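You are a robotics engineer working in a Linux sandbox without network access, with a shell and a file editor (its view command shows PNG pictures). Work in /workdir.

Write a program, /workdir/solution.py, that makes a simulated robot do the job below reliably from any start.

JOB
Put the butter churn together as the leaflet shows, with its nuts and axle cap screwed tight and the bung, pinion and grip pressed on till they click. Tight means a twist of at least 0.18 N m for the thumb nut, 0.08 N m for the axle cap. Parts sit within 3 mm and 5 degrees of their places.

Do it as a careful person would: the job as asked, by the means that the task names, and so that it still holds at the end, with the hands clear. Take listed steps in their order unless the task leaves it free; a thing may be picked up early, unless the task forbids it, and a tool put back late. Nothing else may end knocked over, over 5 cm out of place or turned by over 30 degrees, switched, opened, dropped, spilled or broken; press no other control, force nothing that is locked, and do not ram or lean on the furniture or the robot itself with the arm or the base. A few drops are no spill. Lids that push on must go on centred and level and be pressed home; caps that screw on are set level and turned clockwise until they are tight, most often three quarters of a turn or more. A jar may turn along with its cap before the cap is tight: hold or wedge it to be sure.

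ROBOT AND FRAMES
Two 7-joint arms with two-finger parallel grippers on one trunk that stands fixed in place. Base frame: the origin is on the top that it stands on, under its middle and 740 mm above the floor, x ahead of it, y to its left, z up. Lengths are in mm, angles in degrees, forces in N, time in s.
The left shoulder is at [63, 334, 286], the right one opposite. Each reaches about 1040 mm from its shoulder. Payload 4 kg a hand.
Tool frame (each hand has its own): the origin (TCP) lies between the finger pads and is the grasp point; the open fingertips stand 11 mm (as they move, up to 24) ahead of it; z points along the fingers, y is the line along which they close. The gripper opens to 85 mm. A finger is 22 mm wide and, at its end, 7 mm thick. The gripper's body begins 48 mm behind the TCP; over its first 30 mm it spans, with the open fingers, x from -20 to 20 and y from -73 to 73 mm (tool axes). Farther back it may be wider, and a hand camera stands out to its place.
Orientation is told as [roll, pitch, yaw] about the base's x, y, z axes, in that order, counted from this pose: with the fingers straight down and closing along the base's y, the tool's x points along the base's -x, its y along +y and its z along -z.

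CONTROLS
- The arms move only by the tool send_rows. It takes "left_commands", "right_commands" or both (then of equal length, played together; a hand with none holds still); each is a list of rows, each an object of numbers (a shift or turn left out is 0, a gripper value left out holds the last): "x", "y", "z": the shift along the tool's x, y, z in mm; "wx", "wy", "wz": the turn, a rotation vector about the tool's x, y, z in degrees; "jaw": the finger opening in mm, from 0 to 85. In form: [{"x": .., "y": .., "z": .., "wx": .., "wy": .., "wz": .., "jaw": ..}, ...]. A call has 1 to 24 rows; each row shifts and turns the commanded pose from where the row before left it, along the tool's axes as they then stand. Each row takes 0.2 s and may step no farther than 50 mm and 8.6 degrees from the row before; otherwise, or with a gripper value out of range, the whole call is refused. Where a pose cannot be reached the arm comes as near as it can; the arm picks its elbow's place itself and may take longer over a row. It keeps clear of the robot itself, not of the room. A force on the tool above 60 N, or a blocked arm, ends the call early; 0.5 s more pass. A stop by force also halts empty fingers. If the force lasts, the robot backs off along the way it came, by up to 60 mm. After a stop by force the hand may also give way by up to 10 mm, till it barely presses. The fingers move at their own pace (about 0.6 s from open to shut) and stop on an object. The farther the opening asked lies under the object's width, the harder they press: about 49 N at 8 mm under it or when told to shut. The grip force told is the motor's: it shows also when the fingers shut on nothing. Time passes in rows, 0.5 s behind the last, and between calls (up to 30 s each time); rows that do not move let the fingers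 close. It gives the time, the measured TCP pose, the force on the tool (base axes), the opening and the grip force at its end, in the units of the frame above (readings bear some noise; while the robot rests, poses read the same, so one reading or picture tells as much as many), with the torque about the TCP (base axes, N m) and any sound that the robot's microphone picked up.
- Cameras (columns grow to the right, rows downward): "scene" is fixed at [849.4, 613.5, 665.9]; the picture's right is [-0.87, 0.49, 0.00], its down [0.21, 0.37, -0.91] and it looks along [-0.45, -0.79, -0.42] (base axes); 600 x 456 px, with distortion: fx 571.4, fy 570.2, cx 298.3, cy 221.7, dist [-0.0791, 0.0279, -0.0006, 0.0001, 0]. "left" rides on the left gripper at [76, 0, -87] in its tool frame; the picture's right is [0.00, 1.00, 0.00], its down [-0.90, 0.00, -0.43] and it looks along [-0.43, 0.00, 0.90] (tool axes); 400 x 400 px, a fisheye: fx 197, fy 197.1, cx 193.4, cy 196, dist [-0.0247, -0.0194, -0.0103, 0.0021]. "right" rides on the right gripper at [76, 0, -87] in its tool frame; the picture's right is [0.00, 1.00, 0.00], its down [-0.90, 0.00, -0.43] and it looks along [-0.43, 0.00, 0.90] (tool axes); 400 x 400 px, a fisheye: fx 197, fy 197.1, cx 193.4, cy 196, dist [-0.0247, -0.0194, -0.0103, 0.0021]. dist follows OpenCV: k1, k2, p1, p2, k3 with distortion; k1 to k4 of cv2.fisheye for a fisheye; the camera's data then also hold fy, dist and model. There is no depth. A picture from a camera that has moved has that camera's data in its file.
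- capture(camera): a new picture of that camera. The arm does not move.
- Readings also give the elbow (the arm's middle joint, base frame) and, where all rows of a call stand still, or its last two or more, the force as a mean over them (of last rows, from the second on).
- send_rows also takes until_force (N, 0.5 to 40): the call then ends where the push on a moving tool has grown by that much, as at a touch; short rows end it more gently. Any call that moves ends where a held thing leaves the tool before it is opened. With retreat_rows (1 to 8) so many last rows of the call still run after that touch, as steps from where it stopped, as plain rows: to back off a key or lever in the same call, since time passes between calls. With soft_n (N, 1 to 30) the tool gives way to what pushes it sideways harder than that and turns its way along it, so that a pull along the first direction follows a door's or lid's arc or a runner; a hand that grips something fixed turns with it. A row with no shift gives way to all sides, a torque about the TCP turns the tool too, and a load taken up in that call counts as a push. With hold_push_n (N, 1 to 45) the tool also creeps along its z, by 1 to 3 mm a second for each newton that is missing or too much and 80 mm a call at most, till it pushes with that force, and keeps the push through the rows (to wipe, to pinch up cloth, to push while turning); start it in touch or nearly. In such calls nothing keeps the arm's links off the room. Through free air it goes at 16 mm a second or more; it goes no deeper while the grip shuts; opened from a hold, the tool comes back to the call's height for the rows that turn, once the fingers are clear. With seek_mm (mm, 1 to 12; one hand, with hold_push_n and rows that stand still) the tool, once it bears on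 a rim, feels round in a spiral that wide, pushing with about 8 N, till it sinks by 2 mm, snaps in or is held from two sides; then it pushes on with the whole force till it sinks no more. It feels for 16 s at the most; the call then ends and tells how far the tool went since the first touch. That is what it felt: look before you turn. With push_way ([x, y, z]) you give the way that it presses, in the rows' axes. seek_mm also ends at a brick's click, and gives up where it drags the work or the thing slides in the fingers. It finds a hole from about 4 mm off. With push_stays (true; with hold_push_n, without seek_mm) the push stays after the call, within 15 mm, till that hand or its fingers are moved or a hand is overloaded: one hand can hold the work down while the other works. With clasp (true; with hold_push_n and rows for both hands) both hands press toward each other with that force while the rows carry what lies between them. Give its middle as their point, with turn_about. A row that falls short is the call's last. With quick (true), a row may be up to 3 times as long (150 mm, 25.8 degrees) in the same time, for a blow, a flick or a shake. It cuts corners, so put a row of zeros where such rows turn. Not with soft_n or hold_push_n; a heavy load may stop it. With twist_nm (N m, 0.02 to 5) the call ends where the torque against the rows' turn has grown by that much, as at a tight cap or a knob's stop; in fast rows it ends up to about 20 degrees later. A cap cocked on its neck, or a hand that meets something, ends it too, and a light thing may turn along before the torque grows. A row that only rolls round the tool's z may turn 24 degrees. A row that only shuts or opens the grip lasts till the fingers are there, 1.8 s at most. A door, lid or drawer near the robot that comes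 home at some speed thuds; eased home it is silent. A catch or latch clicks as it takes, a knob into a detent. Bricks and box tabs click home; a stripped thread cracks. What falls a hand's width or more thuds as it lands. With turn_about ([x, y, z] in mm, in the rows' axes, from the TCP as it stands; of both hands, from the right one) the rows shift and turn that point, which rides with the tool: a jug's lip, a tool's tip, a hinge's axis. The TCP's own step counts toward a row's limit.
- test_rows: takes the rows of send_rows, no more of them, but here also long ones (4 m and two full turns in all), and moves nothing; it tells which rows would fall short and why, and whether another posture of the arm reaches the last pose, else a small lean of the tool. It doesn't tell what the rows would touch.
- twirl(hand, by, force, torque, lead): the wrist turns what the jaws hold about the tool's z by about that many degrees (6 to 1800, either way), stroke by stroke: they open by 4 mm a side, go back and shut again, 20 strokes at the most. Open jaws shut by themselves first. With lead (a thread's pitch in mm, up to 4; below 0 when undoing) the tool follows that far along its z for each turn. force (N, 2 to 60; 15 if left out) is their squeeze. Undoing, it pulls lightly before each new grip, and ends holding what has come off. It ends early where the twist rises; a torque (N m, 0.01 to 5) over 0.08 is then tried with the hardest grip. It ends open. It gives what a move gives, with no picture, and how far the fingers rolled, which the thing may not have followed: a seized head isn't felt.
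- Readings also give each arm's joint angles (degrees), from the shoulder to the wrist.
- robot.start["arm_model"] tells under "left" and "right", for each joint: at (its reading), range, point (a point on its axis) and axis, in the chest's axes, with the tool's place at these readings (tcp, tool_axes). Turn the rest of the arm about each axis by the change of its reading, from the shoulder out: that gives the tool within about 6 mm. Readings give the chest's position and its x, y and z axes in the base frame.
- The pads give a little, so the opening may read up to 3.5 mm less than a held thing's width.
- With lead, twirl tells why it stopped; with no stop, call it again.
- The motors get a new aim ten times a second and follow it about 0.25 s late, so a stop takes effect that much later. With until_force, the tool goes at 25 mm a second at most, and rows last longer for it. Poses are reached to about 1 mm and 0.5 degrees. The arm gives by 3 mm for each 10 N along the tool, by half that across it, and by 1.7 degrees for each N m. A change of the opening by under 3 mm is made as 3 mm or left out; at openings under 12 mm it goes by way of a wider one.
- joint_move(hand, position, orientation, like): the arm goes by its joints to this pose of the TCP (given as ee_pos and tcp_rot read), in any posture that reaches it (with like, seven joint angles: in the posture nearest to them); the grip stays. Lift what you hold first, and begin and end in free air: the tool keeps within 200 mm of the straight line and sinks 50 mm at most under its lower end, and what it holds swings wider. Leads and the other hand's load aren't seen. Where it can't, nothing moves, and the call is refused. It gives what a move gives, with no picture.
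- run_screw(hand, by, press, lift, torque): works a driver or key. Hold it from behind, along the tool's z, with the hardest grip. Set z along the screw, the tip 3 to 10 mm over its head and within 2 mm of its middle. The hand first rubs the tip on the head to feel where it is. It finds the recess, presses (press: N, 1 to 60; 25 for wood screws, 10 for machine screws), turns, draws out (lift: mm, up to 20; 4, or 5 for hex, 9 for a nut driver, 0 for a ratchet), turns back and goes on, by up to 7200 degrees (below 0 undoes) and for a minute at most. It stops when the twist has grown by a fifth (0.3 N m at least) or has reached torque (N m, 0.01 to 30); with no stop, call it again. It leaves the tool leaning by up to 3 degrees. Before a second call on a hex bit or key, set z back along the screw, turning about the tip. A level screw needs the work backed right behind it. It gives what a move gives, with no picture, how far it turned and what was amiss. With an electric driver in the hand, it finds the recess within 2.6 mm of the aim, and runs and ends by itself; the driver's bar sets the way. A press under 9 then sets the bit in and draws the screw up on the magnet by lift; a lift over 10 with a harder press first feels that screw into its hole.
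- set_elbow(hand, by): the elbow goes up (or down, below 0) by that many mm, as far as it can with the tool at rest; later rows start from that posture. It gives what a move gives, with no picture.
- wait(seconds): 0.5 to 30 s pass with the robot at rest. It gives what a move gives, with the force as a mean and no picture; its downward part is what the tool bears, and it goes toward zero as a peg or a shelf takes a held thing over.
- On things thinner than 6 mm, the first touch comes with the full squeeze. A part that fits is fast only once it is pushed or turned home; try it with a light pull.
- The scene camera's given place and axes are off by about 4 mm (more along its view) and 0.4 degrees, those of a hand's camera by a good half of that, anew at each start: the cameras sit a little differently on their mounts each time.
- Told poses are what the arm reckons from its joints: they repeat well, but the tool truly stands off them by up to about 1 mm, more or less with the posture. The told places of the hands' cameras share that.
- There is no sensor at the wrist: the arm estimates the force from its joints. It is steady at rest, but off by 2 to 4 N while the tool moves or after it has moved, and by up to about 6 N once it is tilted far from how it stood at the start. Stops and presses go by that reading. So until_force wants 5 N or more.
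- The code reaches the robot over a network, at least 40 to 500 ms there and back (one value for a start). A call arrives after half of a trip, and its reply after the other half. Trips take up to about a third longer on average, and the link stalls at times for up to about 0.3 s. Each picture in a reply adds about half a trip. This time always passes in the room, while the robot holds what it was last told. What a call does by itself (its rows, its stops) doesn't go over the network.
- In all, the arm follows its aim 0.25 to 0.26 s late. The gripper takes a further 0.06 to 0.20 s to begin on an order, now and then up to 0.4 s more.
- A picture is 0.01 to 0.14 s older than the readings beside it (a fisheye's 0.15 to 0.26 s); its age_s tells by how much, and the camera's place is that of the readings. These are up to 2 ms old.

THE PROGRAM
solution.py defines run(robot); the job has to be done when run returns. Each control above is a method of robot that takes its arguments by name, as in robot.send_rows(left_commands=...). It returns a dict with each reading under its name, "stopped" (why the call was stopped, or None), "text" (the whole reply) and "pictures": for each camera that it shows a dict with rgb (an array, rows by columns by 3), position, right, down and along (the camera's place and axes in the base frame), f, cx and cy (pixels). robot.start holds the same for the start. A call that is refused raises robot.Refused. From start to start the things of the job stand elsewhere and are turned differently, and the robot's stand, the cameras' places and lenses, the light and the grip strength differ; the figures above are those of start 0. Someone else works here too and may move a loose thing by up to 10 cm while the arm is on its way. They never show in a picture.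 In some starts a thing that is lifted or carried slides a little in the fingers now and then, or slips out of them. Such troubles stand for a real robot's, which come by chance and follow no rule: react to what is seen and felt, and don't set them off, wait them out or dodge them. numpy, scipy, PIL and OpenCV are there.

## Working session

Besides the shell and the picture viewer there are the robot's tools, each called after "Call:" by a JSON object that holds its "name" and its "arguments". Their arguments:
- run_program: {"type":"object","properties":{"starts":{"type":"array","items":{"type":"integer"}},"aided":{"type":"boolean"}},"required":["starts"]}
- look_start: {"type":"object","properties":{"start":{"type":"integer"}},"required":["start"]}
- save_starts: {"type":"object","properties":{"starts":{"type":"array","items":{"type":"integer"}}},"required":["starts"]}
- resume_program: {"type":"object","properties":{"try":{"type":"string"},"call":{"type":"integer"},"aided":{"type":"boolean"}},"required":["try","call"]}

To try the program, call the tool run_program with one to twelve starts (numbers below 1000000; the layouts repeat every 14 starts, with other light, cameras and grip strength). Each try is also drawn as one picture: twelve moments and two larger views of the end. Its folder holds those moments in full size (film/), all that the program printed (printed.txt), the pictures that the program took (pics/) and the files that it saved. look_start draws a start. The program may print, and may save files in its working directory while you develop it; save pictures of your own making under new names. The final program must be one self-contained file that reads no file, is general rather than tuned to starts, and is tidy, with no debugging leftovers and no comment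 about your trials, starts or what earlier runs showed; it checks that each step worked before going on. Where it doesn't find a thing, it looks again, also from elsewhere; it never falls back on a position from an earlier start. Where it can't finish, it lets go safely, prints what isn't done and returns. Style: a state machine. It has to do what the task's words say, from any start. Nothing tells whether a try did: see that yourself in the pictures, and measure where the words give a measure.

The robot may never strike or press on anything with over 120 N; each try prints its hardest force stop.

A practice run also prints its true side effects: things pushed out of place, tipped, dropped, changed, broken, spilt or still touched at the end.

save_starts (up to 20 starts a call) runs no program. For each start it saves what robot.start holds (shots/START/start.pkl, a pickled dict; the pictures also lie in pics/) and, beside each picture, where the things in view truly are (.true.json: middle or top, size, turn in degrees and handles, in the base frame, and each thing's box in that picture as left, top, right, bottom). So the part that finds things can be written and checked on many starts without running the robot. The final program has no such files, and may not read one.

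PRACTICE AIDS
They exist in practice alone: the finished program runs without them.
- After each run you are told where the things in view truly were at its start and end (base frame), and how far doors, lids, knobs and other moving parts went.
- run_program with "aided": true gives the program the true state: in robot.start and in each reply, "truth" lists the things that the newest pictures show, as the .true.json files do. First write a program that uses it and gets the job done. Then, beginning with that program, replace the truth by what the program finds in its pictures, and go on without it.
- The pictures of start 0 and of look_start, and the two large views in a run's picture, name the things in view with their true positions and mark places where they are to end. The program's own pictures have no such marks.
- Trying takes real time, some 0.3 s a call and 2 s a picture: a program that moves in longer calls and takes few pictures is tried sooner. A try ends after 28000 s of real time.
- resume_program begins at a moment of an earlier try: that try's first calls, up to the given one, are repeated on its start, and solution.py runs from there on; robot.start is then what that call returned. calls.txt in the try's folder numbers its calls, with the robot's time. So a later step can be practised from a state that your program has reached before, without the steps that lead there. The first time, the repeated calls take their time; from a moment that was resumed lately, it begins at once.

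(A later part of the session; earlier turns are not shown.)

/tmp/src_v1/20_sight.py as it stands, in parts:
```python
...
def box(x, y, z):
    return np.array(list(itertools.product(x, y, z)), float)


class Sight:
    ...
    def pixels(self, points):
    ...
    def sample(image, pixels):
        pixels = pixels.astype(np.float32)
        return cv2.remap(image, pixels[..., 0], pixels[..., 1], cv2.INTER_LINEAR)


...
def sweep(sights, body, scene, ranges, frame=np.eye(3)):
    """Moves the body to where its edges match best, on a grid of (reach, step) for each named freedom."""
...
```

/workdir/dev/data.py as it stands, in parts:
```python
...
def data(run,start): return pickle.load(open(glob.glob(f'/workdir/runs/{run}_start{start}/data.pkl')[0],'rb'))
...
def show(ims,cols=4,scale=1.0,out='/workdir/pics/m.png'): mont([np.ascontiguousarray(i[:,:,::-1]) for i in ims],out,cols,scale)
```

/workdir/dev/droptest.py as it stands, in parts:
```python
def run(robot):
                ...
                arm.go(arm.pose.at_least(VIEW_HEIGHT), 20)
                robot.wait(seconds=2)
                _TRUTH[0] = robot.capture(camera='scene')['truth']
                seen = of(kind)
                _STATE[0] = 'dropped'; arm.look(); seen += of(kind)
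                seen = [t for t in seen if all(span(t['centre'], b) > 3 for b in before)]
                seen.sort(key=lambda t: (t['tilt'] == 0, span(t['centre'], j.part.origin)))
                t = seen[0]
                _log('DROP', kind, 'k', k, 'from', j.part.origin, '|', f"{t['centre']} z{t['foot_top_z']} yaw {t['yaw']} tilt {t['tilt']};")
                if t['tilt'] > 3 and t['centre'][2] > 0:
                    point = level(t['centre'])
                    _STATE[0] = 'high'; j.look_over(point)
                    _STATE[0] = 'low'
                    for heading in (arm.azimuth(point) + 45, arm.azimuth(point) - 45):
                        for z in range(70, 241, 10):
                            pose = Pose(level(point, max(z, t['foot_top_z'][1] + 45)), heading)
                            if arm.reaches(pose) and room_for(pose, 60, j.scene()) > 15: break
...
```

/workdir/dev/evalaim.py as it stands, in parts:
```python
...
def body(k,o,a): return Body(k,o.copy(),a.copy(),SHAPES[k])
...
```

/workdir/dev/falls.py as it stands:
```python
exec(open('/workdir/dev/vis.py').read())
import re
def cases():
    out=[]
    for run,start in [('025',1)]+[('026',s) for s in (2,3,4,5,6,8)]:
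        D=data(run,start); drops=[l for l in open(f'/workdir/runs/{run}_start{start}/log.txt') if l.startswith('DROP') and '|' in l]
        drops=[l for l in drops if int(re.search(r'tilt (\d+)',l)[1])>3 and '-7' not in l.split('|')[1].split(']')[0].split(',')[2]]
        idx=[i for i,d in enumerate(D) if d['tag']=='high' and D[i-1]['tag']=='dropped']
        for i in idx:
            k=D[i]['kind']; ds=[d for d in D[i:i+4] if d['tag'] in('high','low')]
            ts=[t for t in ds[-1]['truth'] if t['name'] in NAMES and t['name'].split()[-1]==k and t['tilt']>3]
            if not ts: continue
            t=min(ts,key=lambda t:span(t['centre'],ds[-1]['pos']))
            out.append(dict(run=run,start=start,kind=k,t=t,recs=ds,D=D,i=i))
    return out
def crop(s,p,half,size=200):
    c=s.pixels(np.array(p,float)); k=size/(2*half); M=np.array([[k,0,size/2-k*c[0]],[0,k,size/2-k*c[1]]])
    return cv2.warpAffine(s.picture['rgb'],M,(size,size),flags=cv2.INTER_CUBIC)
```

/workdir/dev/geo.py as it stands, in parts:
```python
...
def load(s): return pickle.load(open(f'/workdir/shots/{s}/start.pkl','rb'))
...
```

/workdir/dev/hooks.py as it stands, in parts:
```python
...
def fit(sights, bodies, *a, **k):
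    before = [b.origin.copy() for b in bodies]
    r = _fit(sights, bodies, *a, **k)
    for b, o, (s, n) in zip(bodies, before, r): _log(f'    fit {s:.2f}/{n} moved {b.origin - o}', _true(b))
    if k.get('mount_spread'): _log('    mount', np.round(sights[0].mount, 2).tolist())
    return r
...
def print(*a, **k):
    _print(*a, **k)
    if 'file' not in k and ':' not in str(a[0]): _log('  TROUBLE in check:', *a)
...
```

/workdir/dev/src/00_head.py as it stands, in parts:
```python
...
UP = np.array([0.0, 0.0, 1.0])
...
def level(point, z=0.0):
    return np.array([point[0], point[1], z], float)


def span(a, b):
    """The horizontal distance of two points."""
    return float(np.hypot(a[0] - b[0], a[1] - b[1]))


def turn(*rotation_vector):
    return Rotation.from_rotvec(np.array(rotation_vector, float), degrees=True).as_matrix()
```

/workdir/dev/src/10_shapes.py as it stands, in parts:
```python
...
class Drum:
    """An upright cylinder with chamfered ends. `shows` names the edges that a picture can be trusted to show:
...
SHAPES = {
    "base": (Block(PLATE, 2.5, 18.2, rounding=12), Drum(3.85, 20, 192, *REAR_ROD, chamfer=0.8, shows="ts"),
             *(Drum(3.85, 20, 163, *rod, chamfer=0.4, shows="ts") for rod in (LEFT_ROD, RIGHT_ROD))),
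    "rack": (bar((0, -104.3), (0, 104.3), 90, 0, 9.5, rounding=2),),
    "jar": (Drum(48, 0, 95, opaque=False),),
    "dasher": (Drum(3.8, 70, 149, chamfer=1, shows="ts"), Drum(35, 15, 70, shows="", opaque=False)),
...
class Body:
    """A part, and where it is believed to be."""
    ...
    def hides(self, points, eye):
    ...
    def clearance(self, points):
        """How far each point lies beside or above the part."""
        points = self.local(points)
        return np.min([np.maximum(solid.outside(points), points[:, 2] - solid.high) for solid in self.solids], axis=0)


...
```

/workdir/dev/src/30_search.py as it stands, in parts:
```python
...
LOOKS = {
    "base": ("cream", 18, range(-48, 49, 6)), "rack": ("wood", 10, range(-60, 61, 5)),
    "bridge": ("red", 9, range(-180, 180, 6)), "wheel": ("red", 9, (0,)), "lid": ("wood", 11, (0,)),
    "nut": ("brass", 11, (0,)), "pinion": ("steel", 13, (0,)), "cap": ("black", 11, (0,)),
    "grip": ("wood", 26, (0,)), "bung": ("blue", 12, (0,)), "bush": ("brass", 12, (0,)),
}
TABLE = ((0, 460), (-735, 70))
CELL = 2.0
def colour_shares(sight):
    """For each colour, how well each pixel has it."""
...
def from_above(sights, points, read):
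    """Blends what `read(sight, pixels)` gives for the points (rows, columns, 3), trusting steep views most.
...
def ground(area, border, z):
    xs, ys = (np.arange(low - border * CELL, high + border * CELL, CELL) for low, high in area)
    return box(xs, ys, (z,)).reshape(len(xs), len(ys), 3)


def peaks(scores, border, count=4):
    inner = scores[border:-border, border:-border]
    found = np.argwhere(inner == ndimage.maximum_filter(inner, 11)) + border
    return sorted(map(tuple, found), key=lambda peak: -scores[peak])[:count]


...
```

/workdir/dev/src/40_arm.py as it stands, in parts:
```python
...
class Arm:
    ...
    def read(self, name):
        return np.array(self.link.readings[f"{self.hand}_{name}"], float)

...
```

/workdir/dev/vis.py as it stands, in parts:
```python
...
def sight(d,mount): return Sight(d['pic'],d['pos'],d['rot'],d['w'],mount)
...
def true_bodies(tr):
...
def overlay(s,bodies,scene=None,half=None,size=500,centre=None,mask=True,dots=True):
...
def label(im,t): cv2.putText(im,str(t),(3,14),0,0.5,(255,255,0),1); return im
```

View /workdir/pics/m.png

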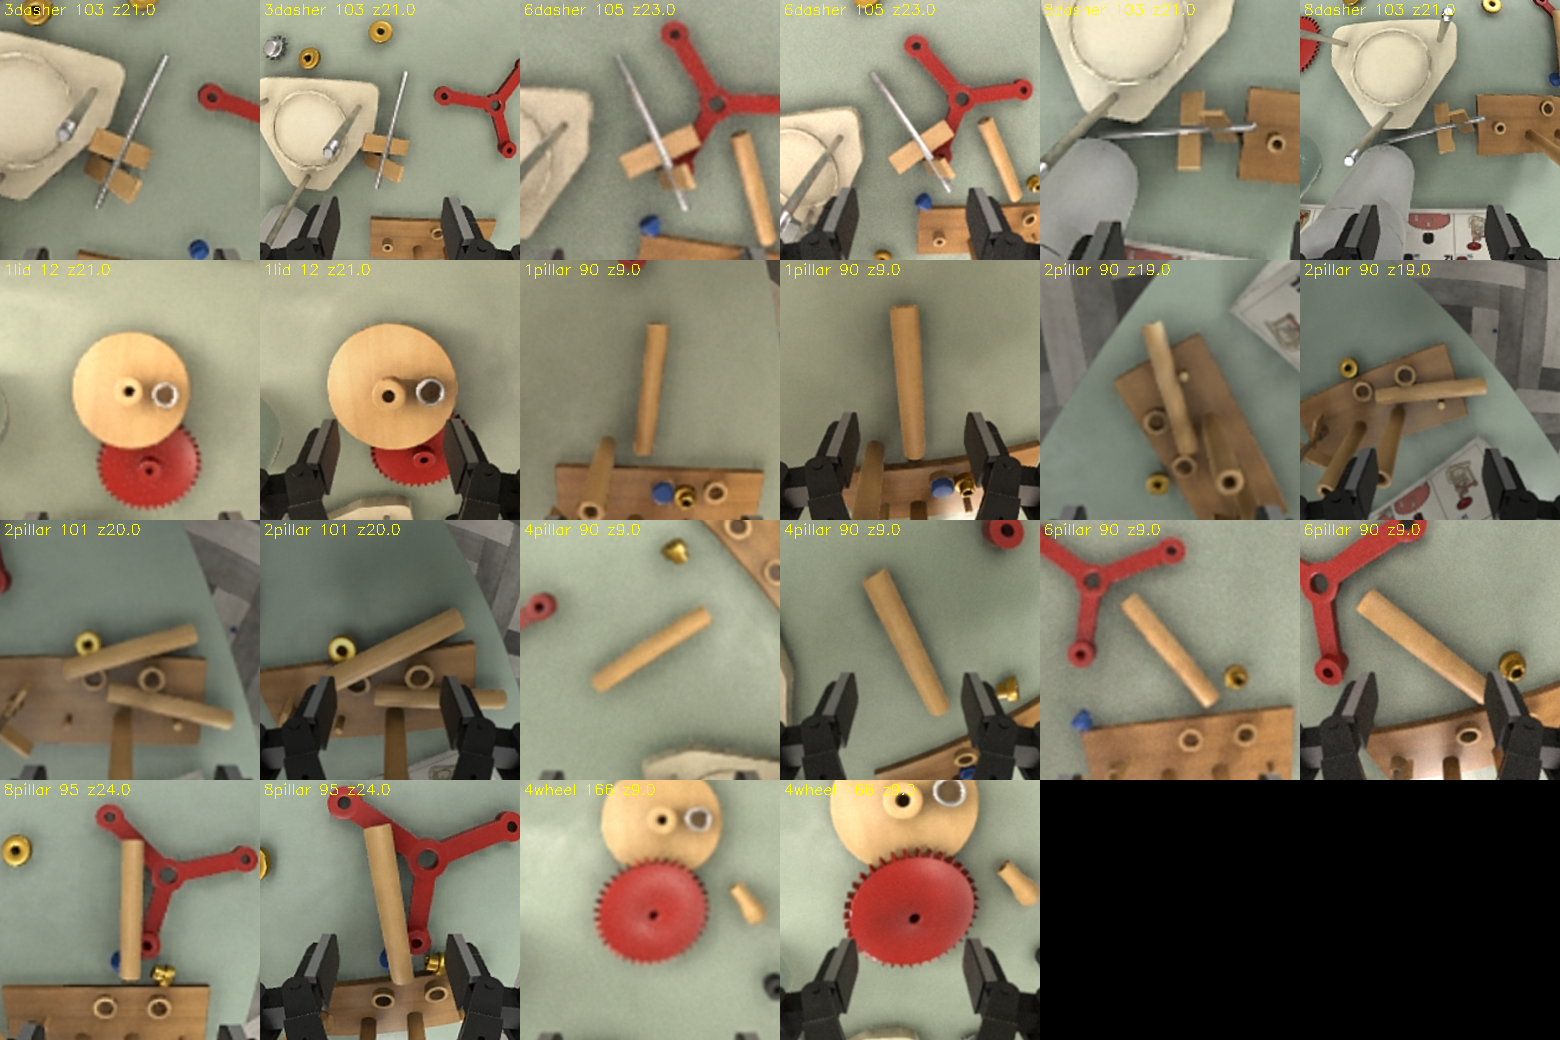

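```bash
cd /workdir && cat > dev/pose0.py <<'E'
exec(open('/workdir/dev/falls.py').read())
def mouth(r,z): return Drum(r,z,z,shows="b",opaque=False)
WHOLE={
 "bung": (Drum(10.3,9,17), Drum(7.2,3,9,shows="s"), Drum(5.8,0,3,shows="b")),
 "bush": (Drum(10.9,12.5,18,bore=3.9), Drum(7.3,1,12.5,shows="bs"), mouth(4.2,0)),
 "nut": (Drum(13.6,4,14,bore=4.1), Drum(8,0,4,shows="bs"), mouth(4.4,0)),
 "pinion": (Drum(9.7,10,23,shows="tfs"), Drum(13,0,10,shows="tfb"), Drum(17,0,10,shows="",opaque=False), mouth(4,0)),
 "cap": (Drum(11.7,0,16,shows="tbs"), Drum(9,16,19,shows="t"), mouth(4.2,0)),
 "grip": (Drum(10.1,25,35,shows="s"), Drum(6.9,0,16,shows="bs"), Drum(7,16,40,shows="t")),
 "pillar": (Drum(8.85,0,120,bore=4.4),),
 "dasher": (Drum(3.8,0,149),),
}
TILTS={"bung":(62,90),"bush":(68,90),"nut":(90,),"pinion":(90,123),"cap":(90,),"grip":(83,),"pillar":(90,),"dasher":(103,)}
def resting(kind,centre,tilt,way):
    axes=turn(0,0,way)@turn(0,tilt,0); solids=WHOLE[kind]
    low=min(z*axes[2,2]-s.radius*abs(axes[2,0]) for s in solids for z in (s.low,s.high))
    return Body(kind,level(centre-axes[:,2]*max(s.high for s in solids)/2,centre[2]-low),axes,solids)
def attitudes(kind): return [(0,0),(180,0)]+[(t,w) for t in TILTS[kind] for w in range(0,360,20)]
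def scene_of(d,kind,pos): return [Body(k,o,a,SHAPES[k]) for k,o,a in d['scene'] if span(o,pos)>12]
E
cat > /tmp/a.py <<'E'
exec(open('/workdir/dev/pose0.py').read())
import time
C=sorted([c for c in cases() if c['kind'] not in('pillar','dasher','lid','wheel')],key=lambda c:c['kind'])
ims=[]
for c in C:
    t=c['t']; k=c['kind']; S=[sight(d,d['mount']) for d in c['recs'][2:]]; p=level(t['centre'],10 if t['centre'][2]>17 else 0); sc=scene_of(c['recs'][0],k,p)
    res=[]; t0=time.time()
    for tilt,way in attitudes(k):
        b=resting(k,p+(1.5,-1.5,0),tilt,way); sweep(S,b,sc,{'x':(5,.7),'y':(5,.7)})
        sh,n=fit(S,{b:{'x':2,'y':2,'swell':.2,**({'yaw':8} if 0<tilt<180 else {})}},sc)[0]
        res.append(((sh-0.3)*n,sh,n,tilt,way,b))
    res.sort(key=lambda r:-r[0]); seen={}
    for r in res: seen.setdefault(r[3],r)
    print(c['start'],k,t['tilt'],'|',*[f'{r[3]}/{r[4]}: {r[0]:.0f} ({r[1]:.2f}/{r[2]})' for r in seen.values()],f'{time.time()-t0:.1f}s')
    for s in S: ims.append(label(overlay(s,[res[0][5]],sc,32,170,s.pixels(np.array(t['centre'])),False),f"{c['start']}{k} {t['tilt']}>{res[0][3]}"))
show(ims,8)
E
python3 /tmp/a.py
```

```text
3 bung 180 | 180/0: 40 (0.57/149) 62/0: 31 (0.49/159) 0/0: 23 (0.48/129) 90/0: 11 (0.37/167) 0.8s
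4 bung 180 | 180/0: 34 (0.61/108) 62/340: 25 (0.55/100) 0/0: 17 (0.51/83) 90/100: 12 (0.41/113) 0.7s
6 bung 90 | 90/40: 32 (0.54/132) 62/280: 21 (0.47/122) 0/0: 20 (0.51/98) 180/0: 9 (0.37/129) 0.7s
8 bung 62 | 62/40: 40 (0.58/143) 0/0: 26 (0.53/115) 90/40: 24 (0.46/152) 180/0: 3 (0.32/140) 0.7s
1 bush 180 | 180/0: 49 (0.66/137) 90/120: 32 (0.51/152) 68/140: 30 (0.49/159) 0/0: 27 (0.55/111) 0.8s
3 bush 180 | 180/0: 37 (0.63/114) 90/300: 36 (0.57/131) 68/140: 33 (0.53/139) 0/0: 22 (0.55/90) 0.8s
4 bush 68 | 68/300: 71 (0.64/209) 90/300: 23 (0.40/227) 0/0: 18 (0.40/183) 180/0: 2 (0.31/192) 0.9s
6 bush 180 | 180/0: 58 (0.60/198) 68/0: 26 (0.42/223) 90/320: 21 (0.39/240) 0/0: 18 (0.40/186) 0.9s
8 bush 90 | 90/300: 40 (0.51/190) 68/320: 30 (0.47/174) 0/0: 14 (0.39/158) 180/0: 8 (0.35/155) 0.8s
3 cap 180 | 180/0: 62 (0.78/129) 90/340: 33 (0.54/137) 0/0: 32 (0.52/147) 0.4s
4 cap 180 | 180/0: 47 (0.68/126) 0/0: 30 (0.50/148) 90/40: 25 (0.48/140) 0.4s
3 grip 82 | 83/220: 51 (0.79/105) 0/0: -6 (0.23/94) 180/0: -9 (0.17/71) 0.4s
4 grip 84 | 83/320: 47 (0.72/112) 180/0: -8 (0.18/72) 0/0: -12 (0.17/95) 0.4s
6 grip 84 | 83/100: 44 (0.70/112) 180/0: -3 (0.26/74) 0/0: -7 (0.23/98) 0.4s
8 grip 82 | 83/260: 45 (0.77/97) 180/0: -7 (0.20/72) 0/0: -8 (0.22/94) 0.4s
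2 nut 180 | 180/0: 74 (0.61/240) 0/0: 36 (0.49/192) 90/20: 25 (0.40/245) 0.5s
3 nut 180 | 180/0: 81 (0.70/201) 0/0: 53 (0.64/158) 90/100: 29 (0.44/207) 0.5s
4 pinion 123 | 123/340: 14 (0.36/225) 90/60: 11 (0.35/225) 0/0: 10 (0.35/201) 180/0: -3 (0.28/178) 0.9s
6 pinion 123 | 123/0: 8 (0.34/232) 90/140: 5 (0.32/213) 180/0: 1 (0.30/178) 0/0: -0 (0.30/206) 0.9s
```

View /workdir/pics/m.png

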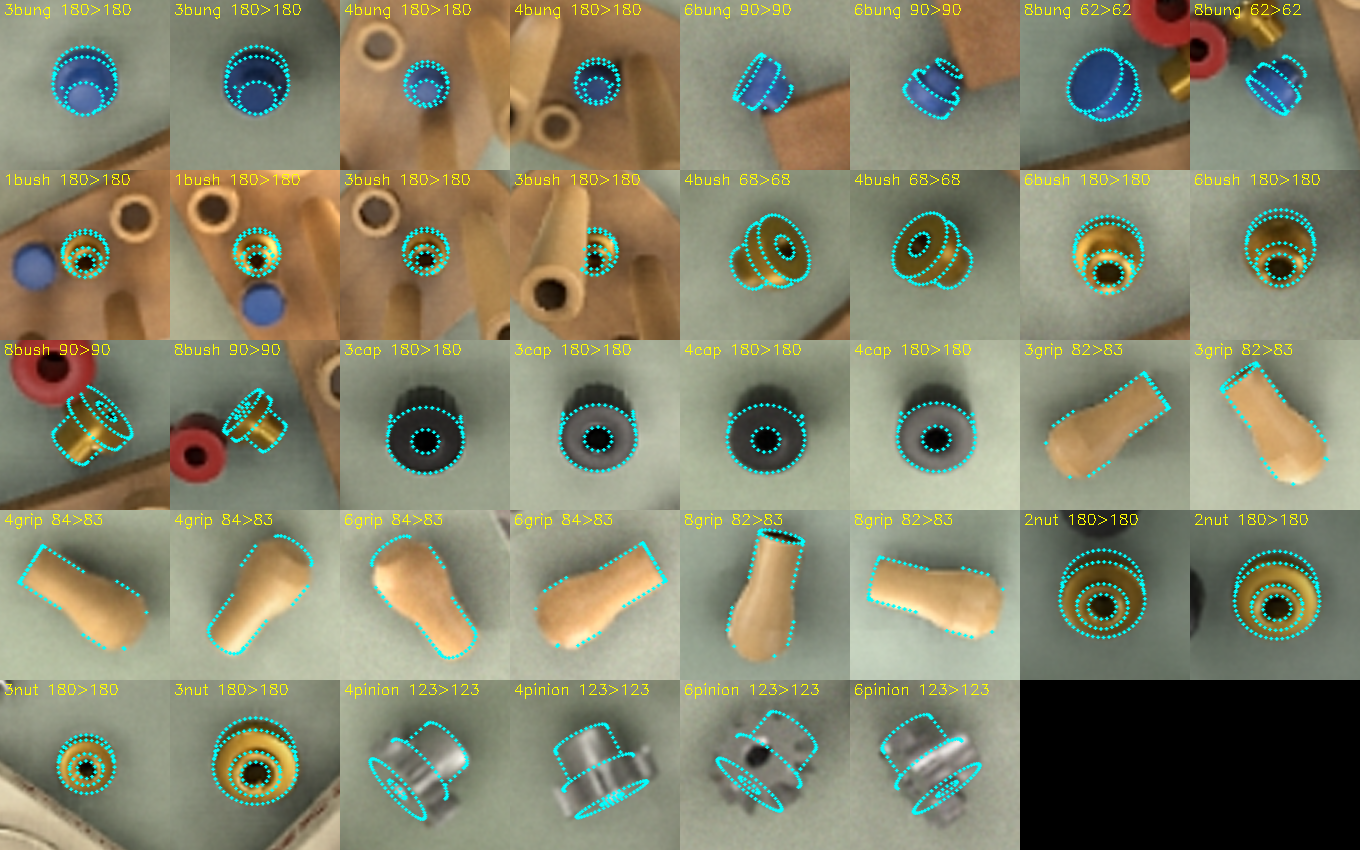

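```bash
cd /workdir && cat > /tmp/a.py <<'E'
exec(open('/workdir/dev/pose0.py').read())
D=data('024',0); ims=[]
for i in (12,13,18,19,22,23,24,25,10,11):
    d=D[i]; s=sight(d,d['mount'])
    for t in d['truth']:
        if t['name'] in ('axle cap',) and i not in (24,25) or t['name']=='pinion' and i in(23,24,25):
            ims.append(label(crop(s,t['centre'],22,220),f"{i} {t['name']} {t['tilt']}"))
show(ims,6)
E
python3 /tmp/a.py
```

```text
(no output)
```

View /workdir/pics/m.png

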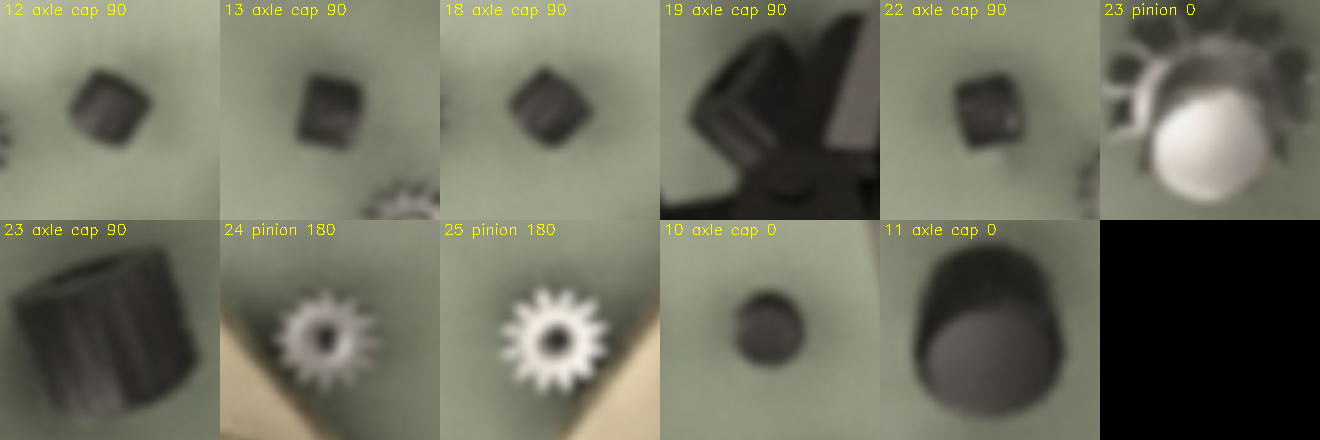

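```bash
cd /workdir && cat > /tmp/a.py <<'E'
exec(open('/workdir/dev/pose0.py').read())
WHOLE['cap']=(Drum(11.7,0,17),Drum(9,17,19,shows=""),mouth(4.2,0))
C=[c for c in cases() if c['kind']=='pinion']
def rank(S,k,p,sc):
    res=[]
    for tilt,way in attitudes(k):
        b=resting(k,p+(1.5,-1.5,0),tilt,way); sweep(S,b,sc,{'x':(5,.7),'y':(5,.7)})
        sh,n=fit(S,{b:{'x':2,'y':2,'swell':.2,**({'yaw':8} if 0<tilt<180 else {})}},sc)[0]
        res.append(((sh-0.3)*n,sh,n,tilt,way,b))
    return sorted(res,key=lambda r:-r[0])
V={'a':(Drum(9.7,10,23,shows="tfs"), Drum(13,0,10,shows="tfb"), Drum(17,0,10,shows="",opaque=False), mouth(4,0)),
 'b':(Drum(9.7,10,23,shows="tfs"), Drum(16.5,0,10,shows="tfbs"), mouth(4,0)),
 'c':(Drum(9.7,10,22,shows="tfs"), Drum(15,0,10,shows=""), Drum(16.7,0,10,shows="s",opaque=False), mouth(4,0)),
 'd':(Drum(9.7,10,22,shows="tfs"), Drum(13,0,10,shows="b"), Drum(16.7,0,10,shows="s",opaque=False), mouth(4,0)),
}
ims=[]
for name,v in V.items():
  WHOLE['pinion']=v
  for c in C:
    t=c['t']; k=c['kind']; S=[sight(d,d['mount']) for d in c['recs'][2:]]; p=level(t['centre']); sc=scene_of(c['recs'][0],k,p)
    res=rank(S,k,p,sc)
    print(name,c['start'],k,t['tilt'],'|',*[f'{r[3]}/{r[4]}: {r[0]:.0f} ({r[1]:.2f}/{r[2]})' for r in res[:6]])
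    for s in S: ims.append(label(overlay(s,[res[0][5]],sc,32,170,s.pixels(np.array(t['centre'])),False),f"{name}{c['start']}{k} {t['tilt']}>{res[0][3]}"))
show(ims,8)
E
python3 /tmp/a.py
```

```text
a 4 pinion 123 | 123/340: 14 (0.36/225) 123/320: 12 (0.35/224) 90/60: 11 (0.35/225) 123/0: 11 (0.35/225) 90/240: 11 (0.35/217) 0/0: 10 (0.35/201)
a 6 pinion 123 | 123/0: 8 (0.34/232) 123/260: 7 (0.33/211) 90/140: 5 (0.32/213) 123/20: 5 (0.32/228) 123/160: 5 (0.32/203) 90/20: 5 (0.32/222)
b 4 pinion 123 | 123/340: 32 (0.41/279) 123/140: 1 (0.30/231) 90/240: 1 (0.30/272) 123/100: -0 (0.30/248) 0/0: -1 (0.29/266) 123/220: -2 (0.29/234)
b 6 pinion 123 | 123/260: 14 (0.36/253) 123/280: 9 (0.33/255) 90/280: 7 (0.32/281) 123/240: 3 (0.31/250) 90/340: 3 (0.31/282) 123/0: 2 (0.31/285)
c 4 pinion 123 | 123/340: 18 (0.47/102) 90/140: 11 (0.41/104) 123/160: 10 (0.45/68) 90/120: 10 (0.39/105) 0/0: 9 (0.40/91) 123/140: 9 (0.42/72)
c 6 pinion 123 | 90/280: 9 (0.38/109) 123/100: 9 (0.40/86) 123/260: 8 (0.40/82) 90/340: 8 (0.37/115) 0/0: 7 (0.38/92) 123/120: 7 (0.38/81)
d 4 pinion 123 | 123/0: 21 (0.41/194) 123/340: 20 (0.40/194) 123/320: 14 (0.37/194) 0/0: 12 (0.39/140) 123/120: 6 (0.34/163) 123/100: 6 (0.34/173)
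d 6 pinion 123 | 123/260: 11 (0.36/178) 123/240: 6 (0.34/174) 90/40: 6 (0.33/169) 90/260: 6 (0.33/183) 123/160: 5 (0.33/168) 123/280: 5 (0.33/182)
```

View /workdir/pics/m.png

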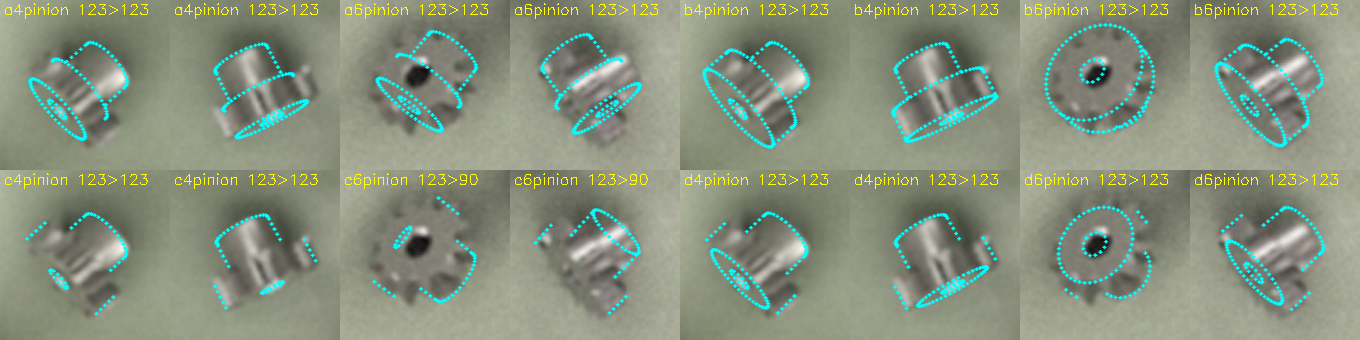

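```bash
cd /workdir && python3 - <<'E'
s=open('dev/pose0.py').read()
s=s.replace('''(Drum(9.7,10,23,shows="tfs"), Drum(13,0,10,shows="tfb"), Drum(17,0,10,shows="",opaque=False), mouth(4,0))''','''(Drum(9.7,10,23,shows="tfs"), Drum(16.5,0,10), mouth(4,0))''')
s=s.replace('''(Drum(11.7,0,16,shows="tbs"), Drum(9,16,19,shows="t"), mouth(4.2,0))''','''(Drum(11.7,0,17.5), mouth(4.2,0))''')
s+='''
def rank(S,k,p,sc):
    res=[]
    for tilt,way in attitudes(k):
        b=resting(k,p+(1.5,-1.5,0),tilt,way); sweep(S,b,sc,{'x':(5,.7),'y':(5,.7)})
        sh,n=fit(S,{b:{'x':2,'y':2,'swell':.2,**({'yaw':8} if 0<tilt<180 else {})}},sc)[0]
        res.append(((sh-0.3)*n,sh,n,tilt,way,b))
    return sorted(res,key=lambda r:-r[0])
'''
open('dev/pose0.py','w').write(s)
E
cat > /tmp/a.py <<'E'
exec(open('/workdir/dev/pose0.py').read())
out={}
for run,st in [('022',s) for s in (27,28,29,31,33,34,36,37,39)]+[('026',s) for s in (2,3,4,6,8)]:
    D=data(run,st)
    for i,d in enumerate(D[:-1]):
        if d['tag']=='take' and D[i+1]['tag']=='take' and d['kind']==D[i+1]['kind'] and d['kind'] in ('bung','bush','nut','pinion','cap','grip') and d['pos'][2]>200>D[i+1]['pos'][2]:
            k=d['kind']; ts=[t for t in D[i+1]['truth'] if t['name'] in NAMES and t['name'].split()[-1]==k and span(t['centre'],D[i+1]['pos'])<25 and t['tilt']==0]
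            if not ts: continue
            t=ts[0]; p=level(t['centre'],t['foot_top_z'][0]); S=[sight(e,e['mount']) for e in (d,D[i+1])]
            res=rank(S,k,p,scene_of(d,k,p)); up=[r for r in res if r[3]==0][0]; ot=[r for r in res if r[3]][0]
            out.setdefault(k,[]).append(f'{up[0]:.0f}/{ot[0]:.0f}({ot[3]})'+('!!' if ot[0]>up[0] else ''))
for k,v in out.items(): print(k,*v)
E
python3 /tmp/a.py
```

```text
bung 53/36(62) 49/30(62) 51/38(62) 44/27(62) 50/34(62) 48/35(62) 50/31(62) 51/38(62) 51/29(62) 49/35(62) 55/36(62) 48/36(62) 55/37(62) 57/34(62)
bush 51/27(90) 42/25(90) 43/15(68) 55/25(90) 48/22(90) 59/35(90) 38/24(90) 46/29(90) 28/20(90) 51/19(90) 54/28(90) 50/22(180) 53/24(90) 56/30(90)
nut 73/32(180) 70/35(180) 58/17(180) 58/20(180) 66/28(90) 70/32(180) 64/26(180) 60/17(180) 57/17(180) 55/22(180) 73/28(180) 65/25(90) 59/20(180) 59/23(180) 56/30(90) 53/28(90) 58/25(180) 57/20(90) 63/22(180) 57/16(180) 69/25(90) 70/33(180) 61/18(90) 57/15(180) 52/25(90) 58/21(90) 75/30(180) 72/29(180)
pinion 44/18(90) 30/21(123) 42/21(123) 34/19(123) 25/13(123) 49/26(90) 32/8(123) 39/18(123) 26/10(90) 29/9(123) 42/19(90) 31/12(123) 33/19(123) 51/26(123)
cap 52/45(180) 53/44(180) 55/46(180) 56/47(180) 55/46(180) 53/43(180) 47/38(180) 47/38(180) 50/40(180) 53/43(180) 56/47(180) 47/39(180) 54/45(180) 57/47(180)
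grip 20/7(180) 21/8(180) 25/6(180) 22/5(180) 23/4(180) 26/8(180) 17/9(180) 24/4(180) 20/2(180) 24/8(180) 26/6(180) 23/9(180) 21/1(180) 23/10(180)
```

```bash
cd /workdir && cat > dev/pose1.py <<'E'
exec(open('/workdir/dev/pose0.py').read())
LOOKS['pillar']=('wood',0,0); LOOKS['dasher']=('wood',0,0)
def attitudes_of(kind,tilt): return (0,) if tilt in (0,180) else range(0,180,5) if kind=='pillar' else range(0,360,20)
def edge_ways(sight, pixels):
    tones = cv2.GaussianBlur(sight.sample(sight.tones, pixels), (0, 0), 0.8)
    slope = (np.gradient(tones, axis=0) + 1j * np.gradient(tones, axis=1)) ** 2
    return slope.sum(2) / (abs(slope).sum(2) + 4)
def plan_view(body,half):
    steps=np.arange(-half,half+1)*CELL
    pts=box(steps,steps,(-5,)); inside=body.hides(pts,1e5*UP).reshape(len(steps),-1)
    return (ndimage.distance_transform_edt(~inside)-ndimage.distance_transform_edt(inside))*CELL
def search_fallen(sights,kind,area,foot=0.0,mode=0):
    colour=LOOKS[kind][0]; found=[]
    for s in sights: s.shares=s.shares or colour_shares(s)
    length=max(s.high for s in WHOLE[kind]); border=int((length/2+24)/CELL)
    for tilt in (0,*TILTS[kind]):
        points=ground(area,border,foot+(max(length-8,10) if tilt==0 else 11))
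        share,known=from_above(sights,points,lambda s,p:s.sample(s.shares[colour],p))
        ew,_=from_above(sights,points,edge_ways)
        ways=attitudes_of(kind,tilt); scores=[]
        for way in ways:
            out=plan_view(resting(kind,np.zeros(3),tilt,way),border)
            inner,outer=(cv2.filter2D(share*known,-1,m)/cv2.filter2D(known,-1,m).clip(0.6*m.sum()) for m in (np.float32(out<-1),np.float32((out>5)&(out<11))))
            g=ndimage.gaussian_filter(np.float32(out<0),1); g=(np.gradient(g,axis=0)+1j*np.gradient(g,axis=1))**2; g/=abs(g).sum()
            e=cv2.filter2D(ew.real,-1,g.real)+cv2.filter2D(ew.imag,-1,g.imag)
            scores.append([inner-outer,inner*e.clip(0),(inner-0.5*outer).clip(0)*e.clip(0)][mode])
        best,choice=np.max(scores,0),np.argmax(scores,0)
        found+=[(best[p],level(points[p],foot),tilt,ways[choice[p]]) for p in peaks(best,border,8)]
    return sorted(found,key=lambda e:-e[0])
E
cat > /tmp/a.py <<'E'
exec(open('/workdir/dev/pose1.py').read())
import time
for run,st in [('024',0),('025',1)]+[('026',s) for s in (2,3,4,6,8)]:
    D=data(run,st); R=[d for d in D if d['tag']=='round']; S=[sight(d,d['mount']) for d in R]
    T={(t['name'],*t['centre']):t for d in R for t in d['truth'] if t['name'] in NAMES}.values()
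    known=[Body(k,o,a,SHAPES[k]) for k,o,a in D[6]['scene'] if k in('base','jar')]+[b for b in true_bodies([t for t in T if t['tilt']<3]) if b.kind!='rack']
    for t in T:
        k=t['name'].split()[-1]
        if k in TILTS and k!='dasher' and (t['tilt']>3 or k=='pillar' and t['centre'][2]<65) and t['centre'][2]>0:
            line=f"{st} {k} {t['tilt']} z{t['centre'][2]}:"
            for mode in (0,1,2):
                F=search_fallen(S,k,TABLE,0,mode); others=[u for u in T if u is not t and u['name']==t['name'] and u['tilt']>3]
                F=[f for f in F if all(b.clearance((f[1]+5*UP)[None])[0]>4 or span(b.origin,t['centre'])<3 for b in known) and all(span(f[1],u['centre'])>40 for u in others)]
                good=[f for f in F if span(f[1],t['centre'])<12]; bad=[f for f in F if span(f[1],t['centre'])>30]
                line+=f"   {good[0][0]:.2f}(t{good[0][2]} e{span(good[0][1],t['centre']):.0f})" if good else '   none'
                line+=f" vs {bad[0][0]:.2f}(t{bad[0][2]})" if bad else ''
            print(line,flush=True)
E
time python3 /tmp/a.py
```

```text
0 pinion 180 z12.0:   0.75(t123 e1) vs 0.55(t123)   0.55(t0 e1) vs 0.34(t123)   0.45(t123 e3) vs 0.30(t123)
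0 cap 90 z12.0:   0.68(t90 e2) vs 0.32(t90)   0.52(t90 e1) vs 0.21(t90)   0.52(t90 e1) vs 0.11(t90)
0 grip 84 z9.0:   0.78(t83 e1) vs 0.57(t83)   0.70(t83 e1) vs 0.48(t0)   0.65(t83 e1) vs 0.36(t83)
1 pillar 90 z9.0:   0.74(t90 e1) vs 0.53(t0)   0.80(t90 e1) vs 0.45(t90)   0.72(t90 e1) vs 0.35(t90)
1 pillar 0 z60.0:   none vs 0.49(t90)   0.39(t0 e4) vs 0.45(t90)   0.20(t0 e4) vs 0.35(t90)
1 bush 180 z19.0:   0.47(t68 e2) vs 0.30(t0)   0.31(t0 e5) vs 0.37(t0)   0.24(t0 e5) vs 0.26(t0)
2 pillar 90 z19.0:   0.60(t0 e9) vs 0.47(t90)   0.71(t90 e10) vs 0.44(t90)   0.50(t90 e10) vs 0.34(t90)
2 pillar 101 z20.0:   0.47(t90 e4) vs 0.47(t90)   0.67(t90 e6) vs 0.44(t90)   0.49(t90 e6) vs 0.34(t90)
2 nut 180 z7.0:   0.85(t90 e1) vs 0.23(t90)   0.44(t90 e3) vs 0.14(t90)   0.42(t90 e3) vs 0.11(t90)
3 bush 180 z19.0:   0.62(t90 e1) vs 0.86(t90)   0.41(t0 e4) vs 0.60(t0)   0.31(t68 e3) vs 0.53(t90)
3 bung 180 z9.0:   0.91(t90 e2) vs 0.21(t62)   0.66(t62 e1) vs 0.08(t62)   0.62(t90 e2) vs 0.08(t62)
3 nut 180 z7.0:   0.86(t90 e1) vs 0.61(t90)   0.44(t90 e3) vs 0.32(t90)   0.41(t90 e3) vs 0.26(t90)
3 cap 180 z10.0:   0.80(t90 e1) vs 0.31(t90)   0.57(t0 e1) vs 0.29(t90)   0.57(t0 e1) vs 0.17(t90)
3 grip 82 z9.0:   0.81(t83 e1) vs 0.52(t0)   0.57(t83 e1) vs 0.50(t0)   0.54(t83 e1) vs 0.33(t83)
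4 pillar 90 z9.0:   0.81(t90 e1) vs 0.50(t90)   0.83(t90 e1) vs 0.48(t90)   0.79(t90 e1) vs 0.36(t90)
4 bush 68 z9.0:   0.75(t0 e1) vs 0.17(t90)   0.34(t68 e3) vs 0.17(t0)   0.34(t68 e3) vs 0.11(t0)
4 bung 180 z19.0:   0.58(t62 e4) vs 0.24(t62)   0.25(t62 e6) vs 0.09(t62)   0.24(t62 e6) vs 0.08(t62)
4 pinion 123 z14.0:   0.58(t123 e3) vs 0.55(t0)   0.23(t0 e6) vs 0.43(t0)   0.19(t0 e6) vs 0.34(t0)
4 cap 180 z10.0:   0.72(t90 e2) vs 0.29(t90)   0.53(t0 e1) vs 0.22(t90)   0.53(t0 e1) vs 0.11(t90)
4 grip 84 z9.0:   0.79(t83 e3) vs 0.65(t83)   0.69(t83 e2) vs 0.58(t83)   0.64(t83 e2) vs 0.48(t83)
6 pillar 90 z9.0:   0.75(t90 e1) vs 0.55(t0)   0.82(t90 e4) vs 0.45(t90)   0.74(t90 e1) vs 0.35(t90)
6 bush 180 z9.0:   0.92(t0 e1) vs 0.32(t0)   0.42(t68 e4) vs 0.29(t0)   0.41(t68 e4) vs 0.23(t0)
6 bung 90 z10.0:   0.94(t90 e3) vs 0.22(t62)   0.78(t90 e1) vs 0.09(t62)   0.76(t90 e1) vs 0.08(t62)
6 pinion 123 z14.0:   0.52(t90 e3) vs 0.52(t90)   0.17(t123 e3) vs 0.36(t0)   0.16(t123 e3) vs 0.29(t0)
6 grip 84 z9.0:   0.78(t83 e1) vs 0.61(t83)   0.57(t83 e1) vs 0.58(t83)   0.53(t83 e1) vs 0.45(t83)
8 pillar 95 z24.0:   0.66(t90 e4) vs 0.57(t0)   0.63(t90 e3) vs 0.42(t0)   0.55(t90 e3) vs 0.27(t0)
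8 pillar 0 z60.0:   none vs 0.57(t0)   0.40(t0 e3) vs 0.42(t0)   0.28(t0 e3) vs 0.27(t0)
8 bush 90 z10.0:   0.75(t68 e6) vs 0.25(t0)   0.37(t90 e1) vs 0.20(t0)   0.35(t90 e1) vs 0.13(t0)
8 bung 62 z9.0:   0.77(t62 e2) vs 0.06(t62)   0.44(t62 e7) vs 0.05(t62)   0.43(t62 e7) vs 0.03(t62)
8 grip 82 z9.0:   0.85(t83 e1) vs 0.56(t0)   0.61(t83 e1) vs 0.47(t0)   0.57(t83 e1) vs 0.32(t83)<string>:23: RuntimeWarning: invalid value encountered in divide
<string>:24: RuntimeWarning: invalid value encountered in divide

real	2m16.761s
user	2m16.734s
sys	0m2.997s
```

```bash
cd /workdir && cat > /tmp/a.py <<'E'
exec(open('/workdir/dev/pose1.py').read())
D=data('022',30); F=[d for d in D if d['tag']=='find' and d['kind']=='pillar']
ims=[]
for d in F[:7]:
    ts=[t for t in d['truth'] if t['name']=='pillar' and t['tilt']>3]
    if ts: ims.append(crop(sight(d,d['mount']),ts[0]['centre'],80,300)); T=ts[0]
print(T); show(ims,4)
import json,glob
seen={}
for f in sorted(glob.glob('/workdir/shots/*/pics/*scene*.true.json')+glob.glob('/workdir/shots/*/*scene*.true.json'))[:14]:
    j=json.load(open(f)); j=j if isinstance(j,list) else j.get('things',j)
    for t in j:
        if t['name'] not in NAMES: seen.setdefault(t['name'],[]).append((t.get('centre') or t.get('middle'),t.get('size')))
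for k,v in seen.items(): print(k,len(v),v[:3])
import pickle
st=pickle.load(open(glob.glob('/workdir/shots/*/start.pkl')[0],'rb')); m=st['arm_model']['right']
print([j['range'] for j in m['joints']] if 'joints' in m else m)
E
python3 /tmp/a.py
```

```text
{'name': 'pillar', 'centre': [94.0, -641.0, 67.0], 'size': [18.0, 17.0, 120.0], 'yaw': 89.0, 'tilt': 28, 'foot_top_z': [9.0, 124.0]}
{'at': [0.49, 8.34, 33.23, 98.47, -4.73, 74.58, -146.23], 'range': [[-175.0, 175.0], [-126.0, 126.0], [-175.0, 175.0], [2.0, 145.0], [-175.0, 175.0], [-117.0, 117.0], [-175.0, 175.0]], 'point': [[60.0, -330.0, -128.3], [60.0, -335.4, 0.0], [90.6, -341.5, 208.2], [124.5, -335.9, 415.8], [295.1, -442.1, 359.9], [380.1, -498.6, 331.8], [380.2, -498.5, 164.3]], 'axis': [[0.0, 0.0, 1.0], [-0.0085, 1.0, 0.0], [-0.1451, -0.0012, -0.9894], [0.5351, 0.8411, -0.0795], [-0.8018, 0.5352, 0.2658], [0.5552, 0.8317, -0.0001], [-0.0001, 0.0001, 1.0]], 'slides': [False, False, False, False, False, False, False], 'tcp': [380.2, -498.5, 22.3], 'tool_axes': [[-1.0, -0.0008, -0.0001], [-0.0008, 1.0, -0.0001], [0.0001, -0.0001, -1.0]]}
```

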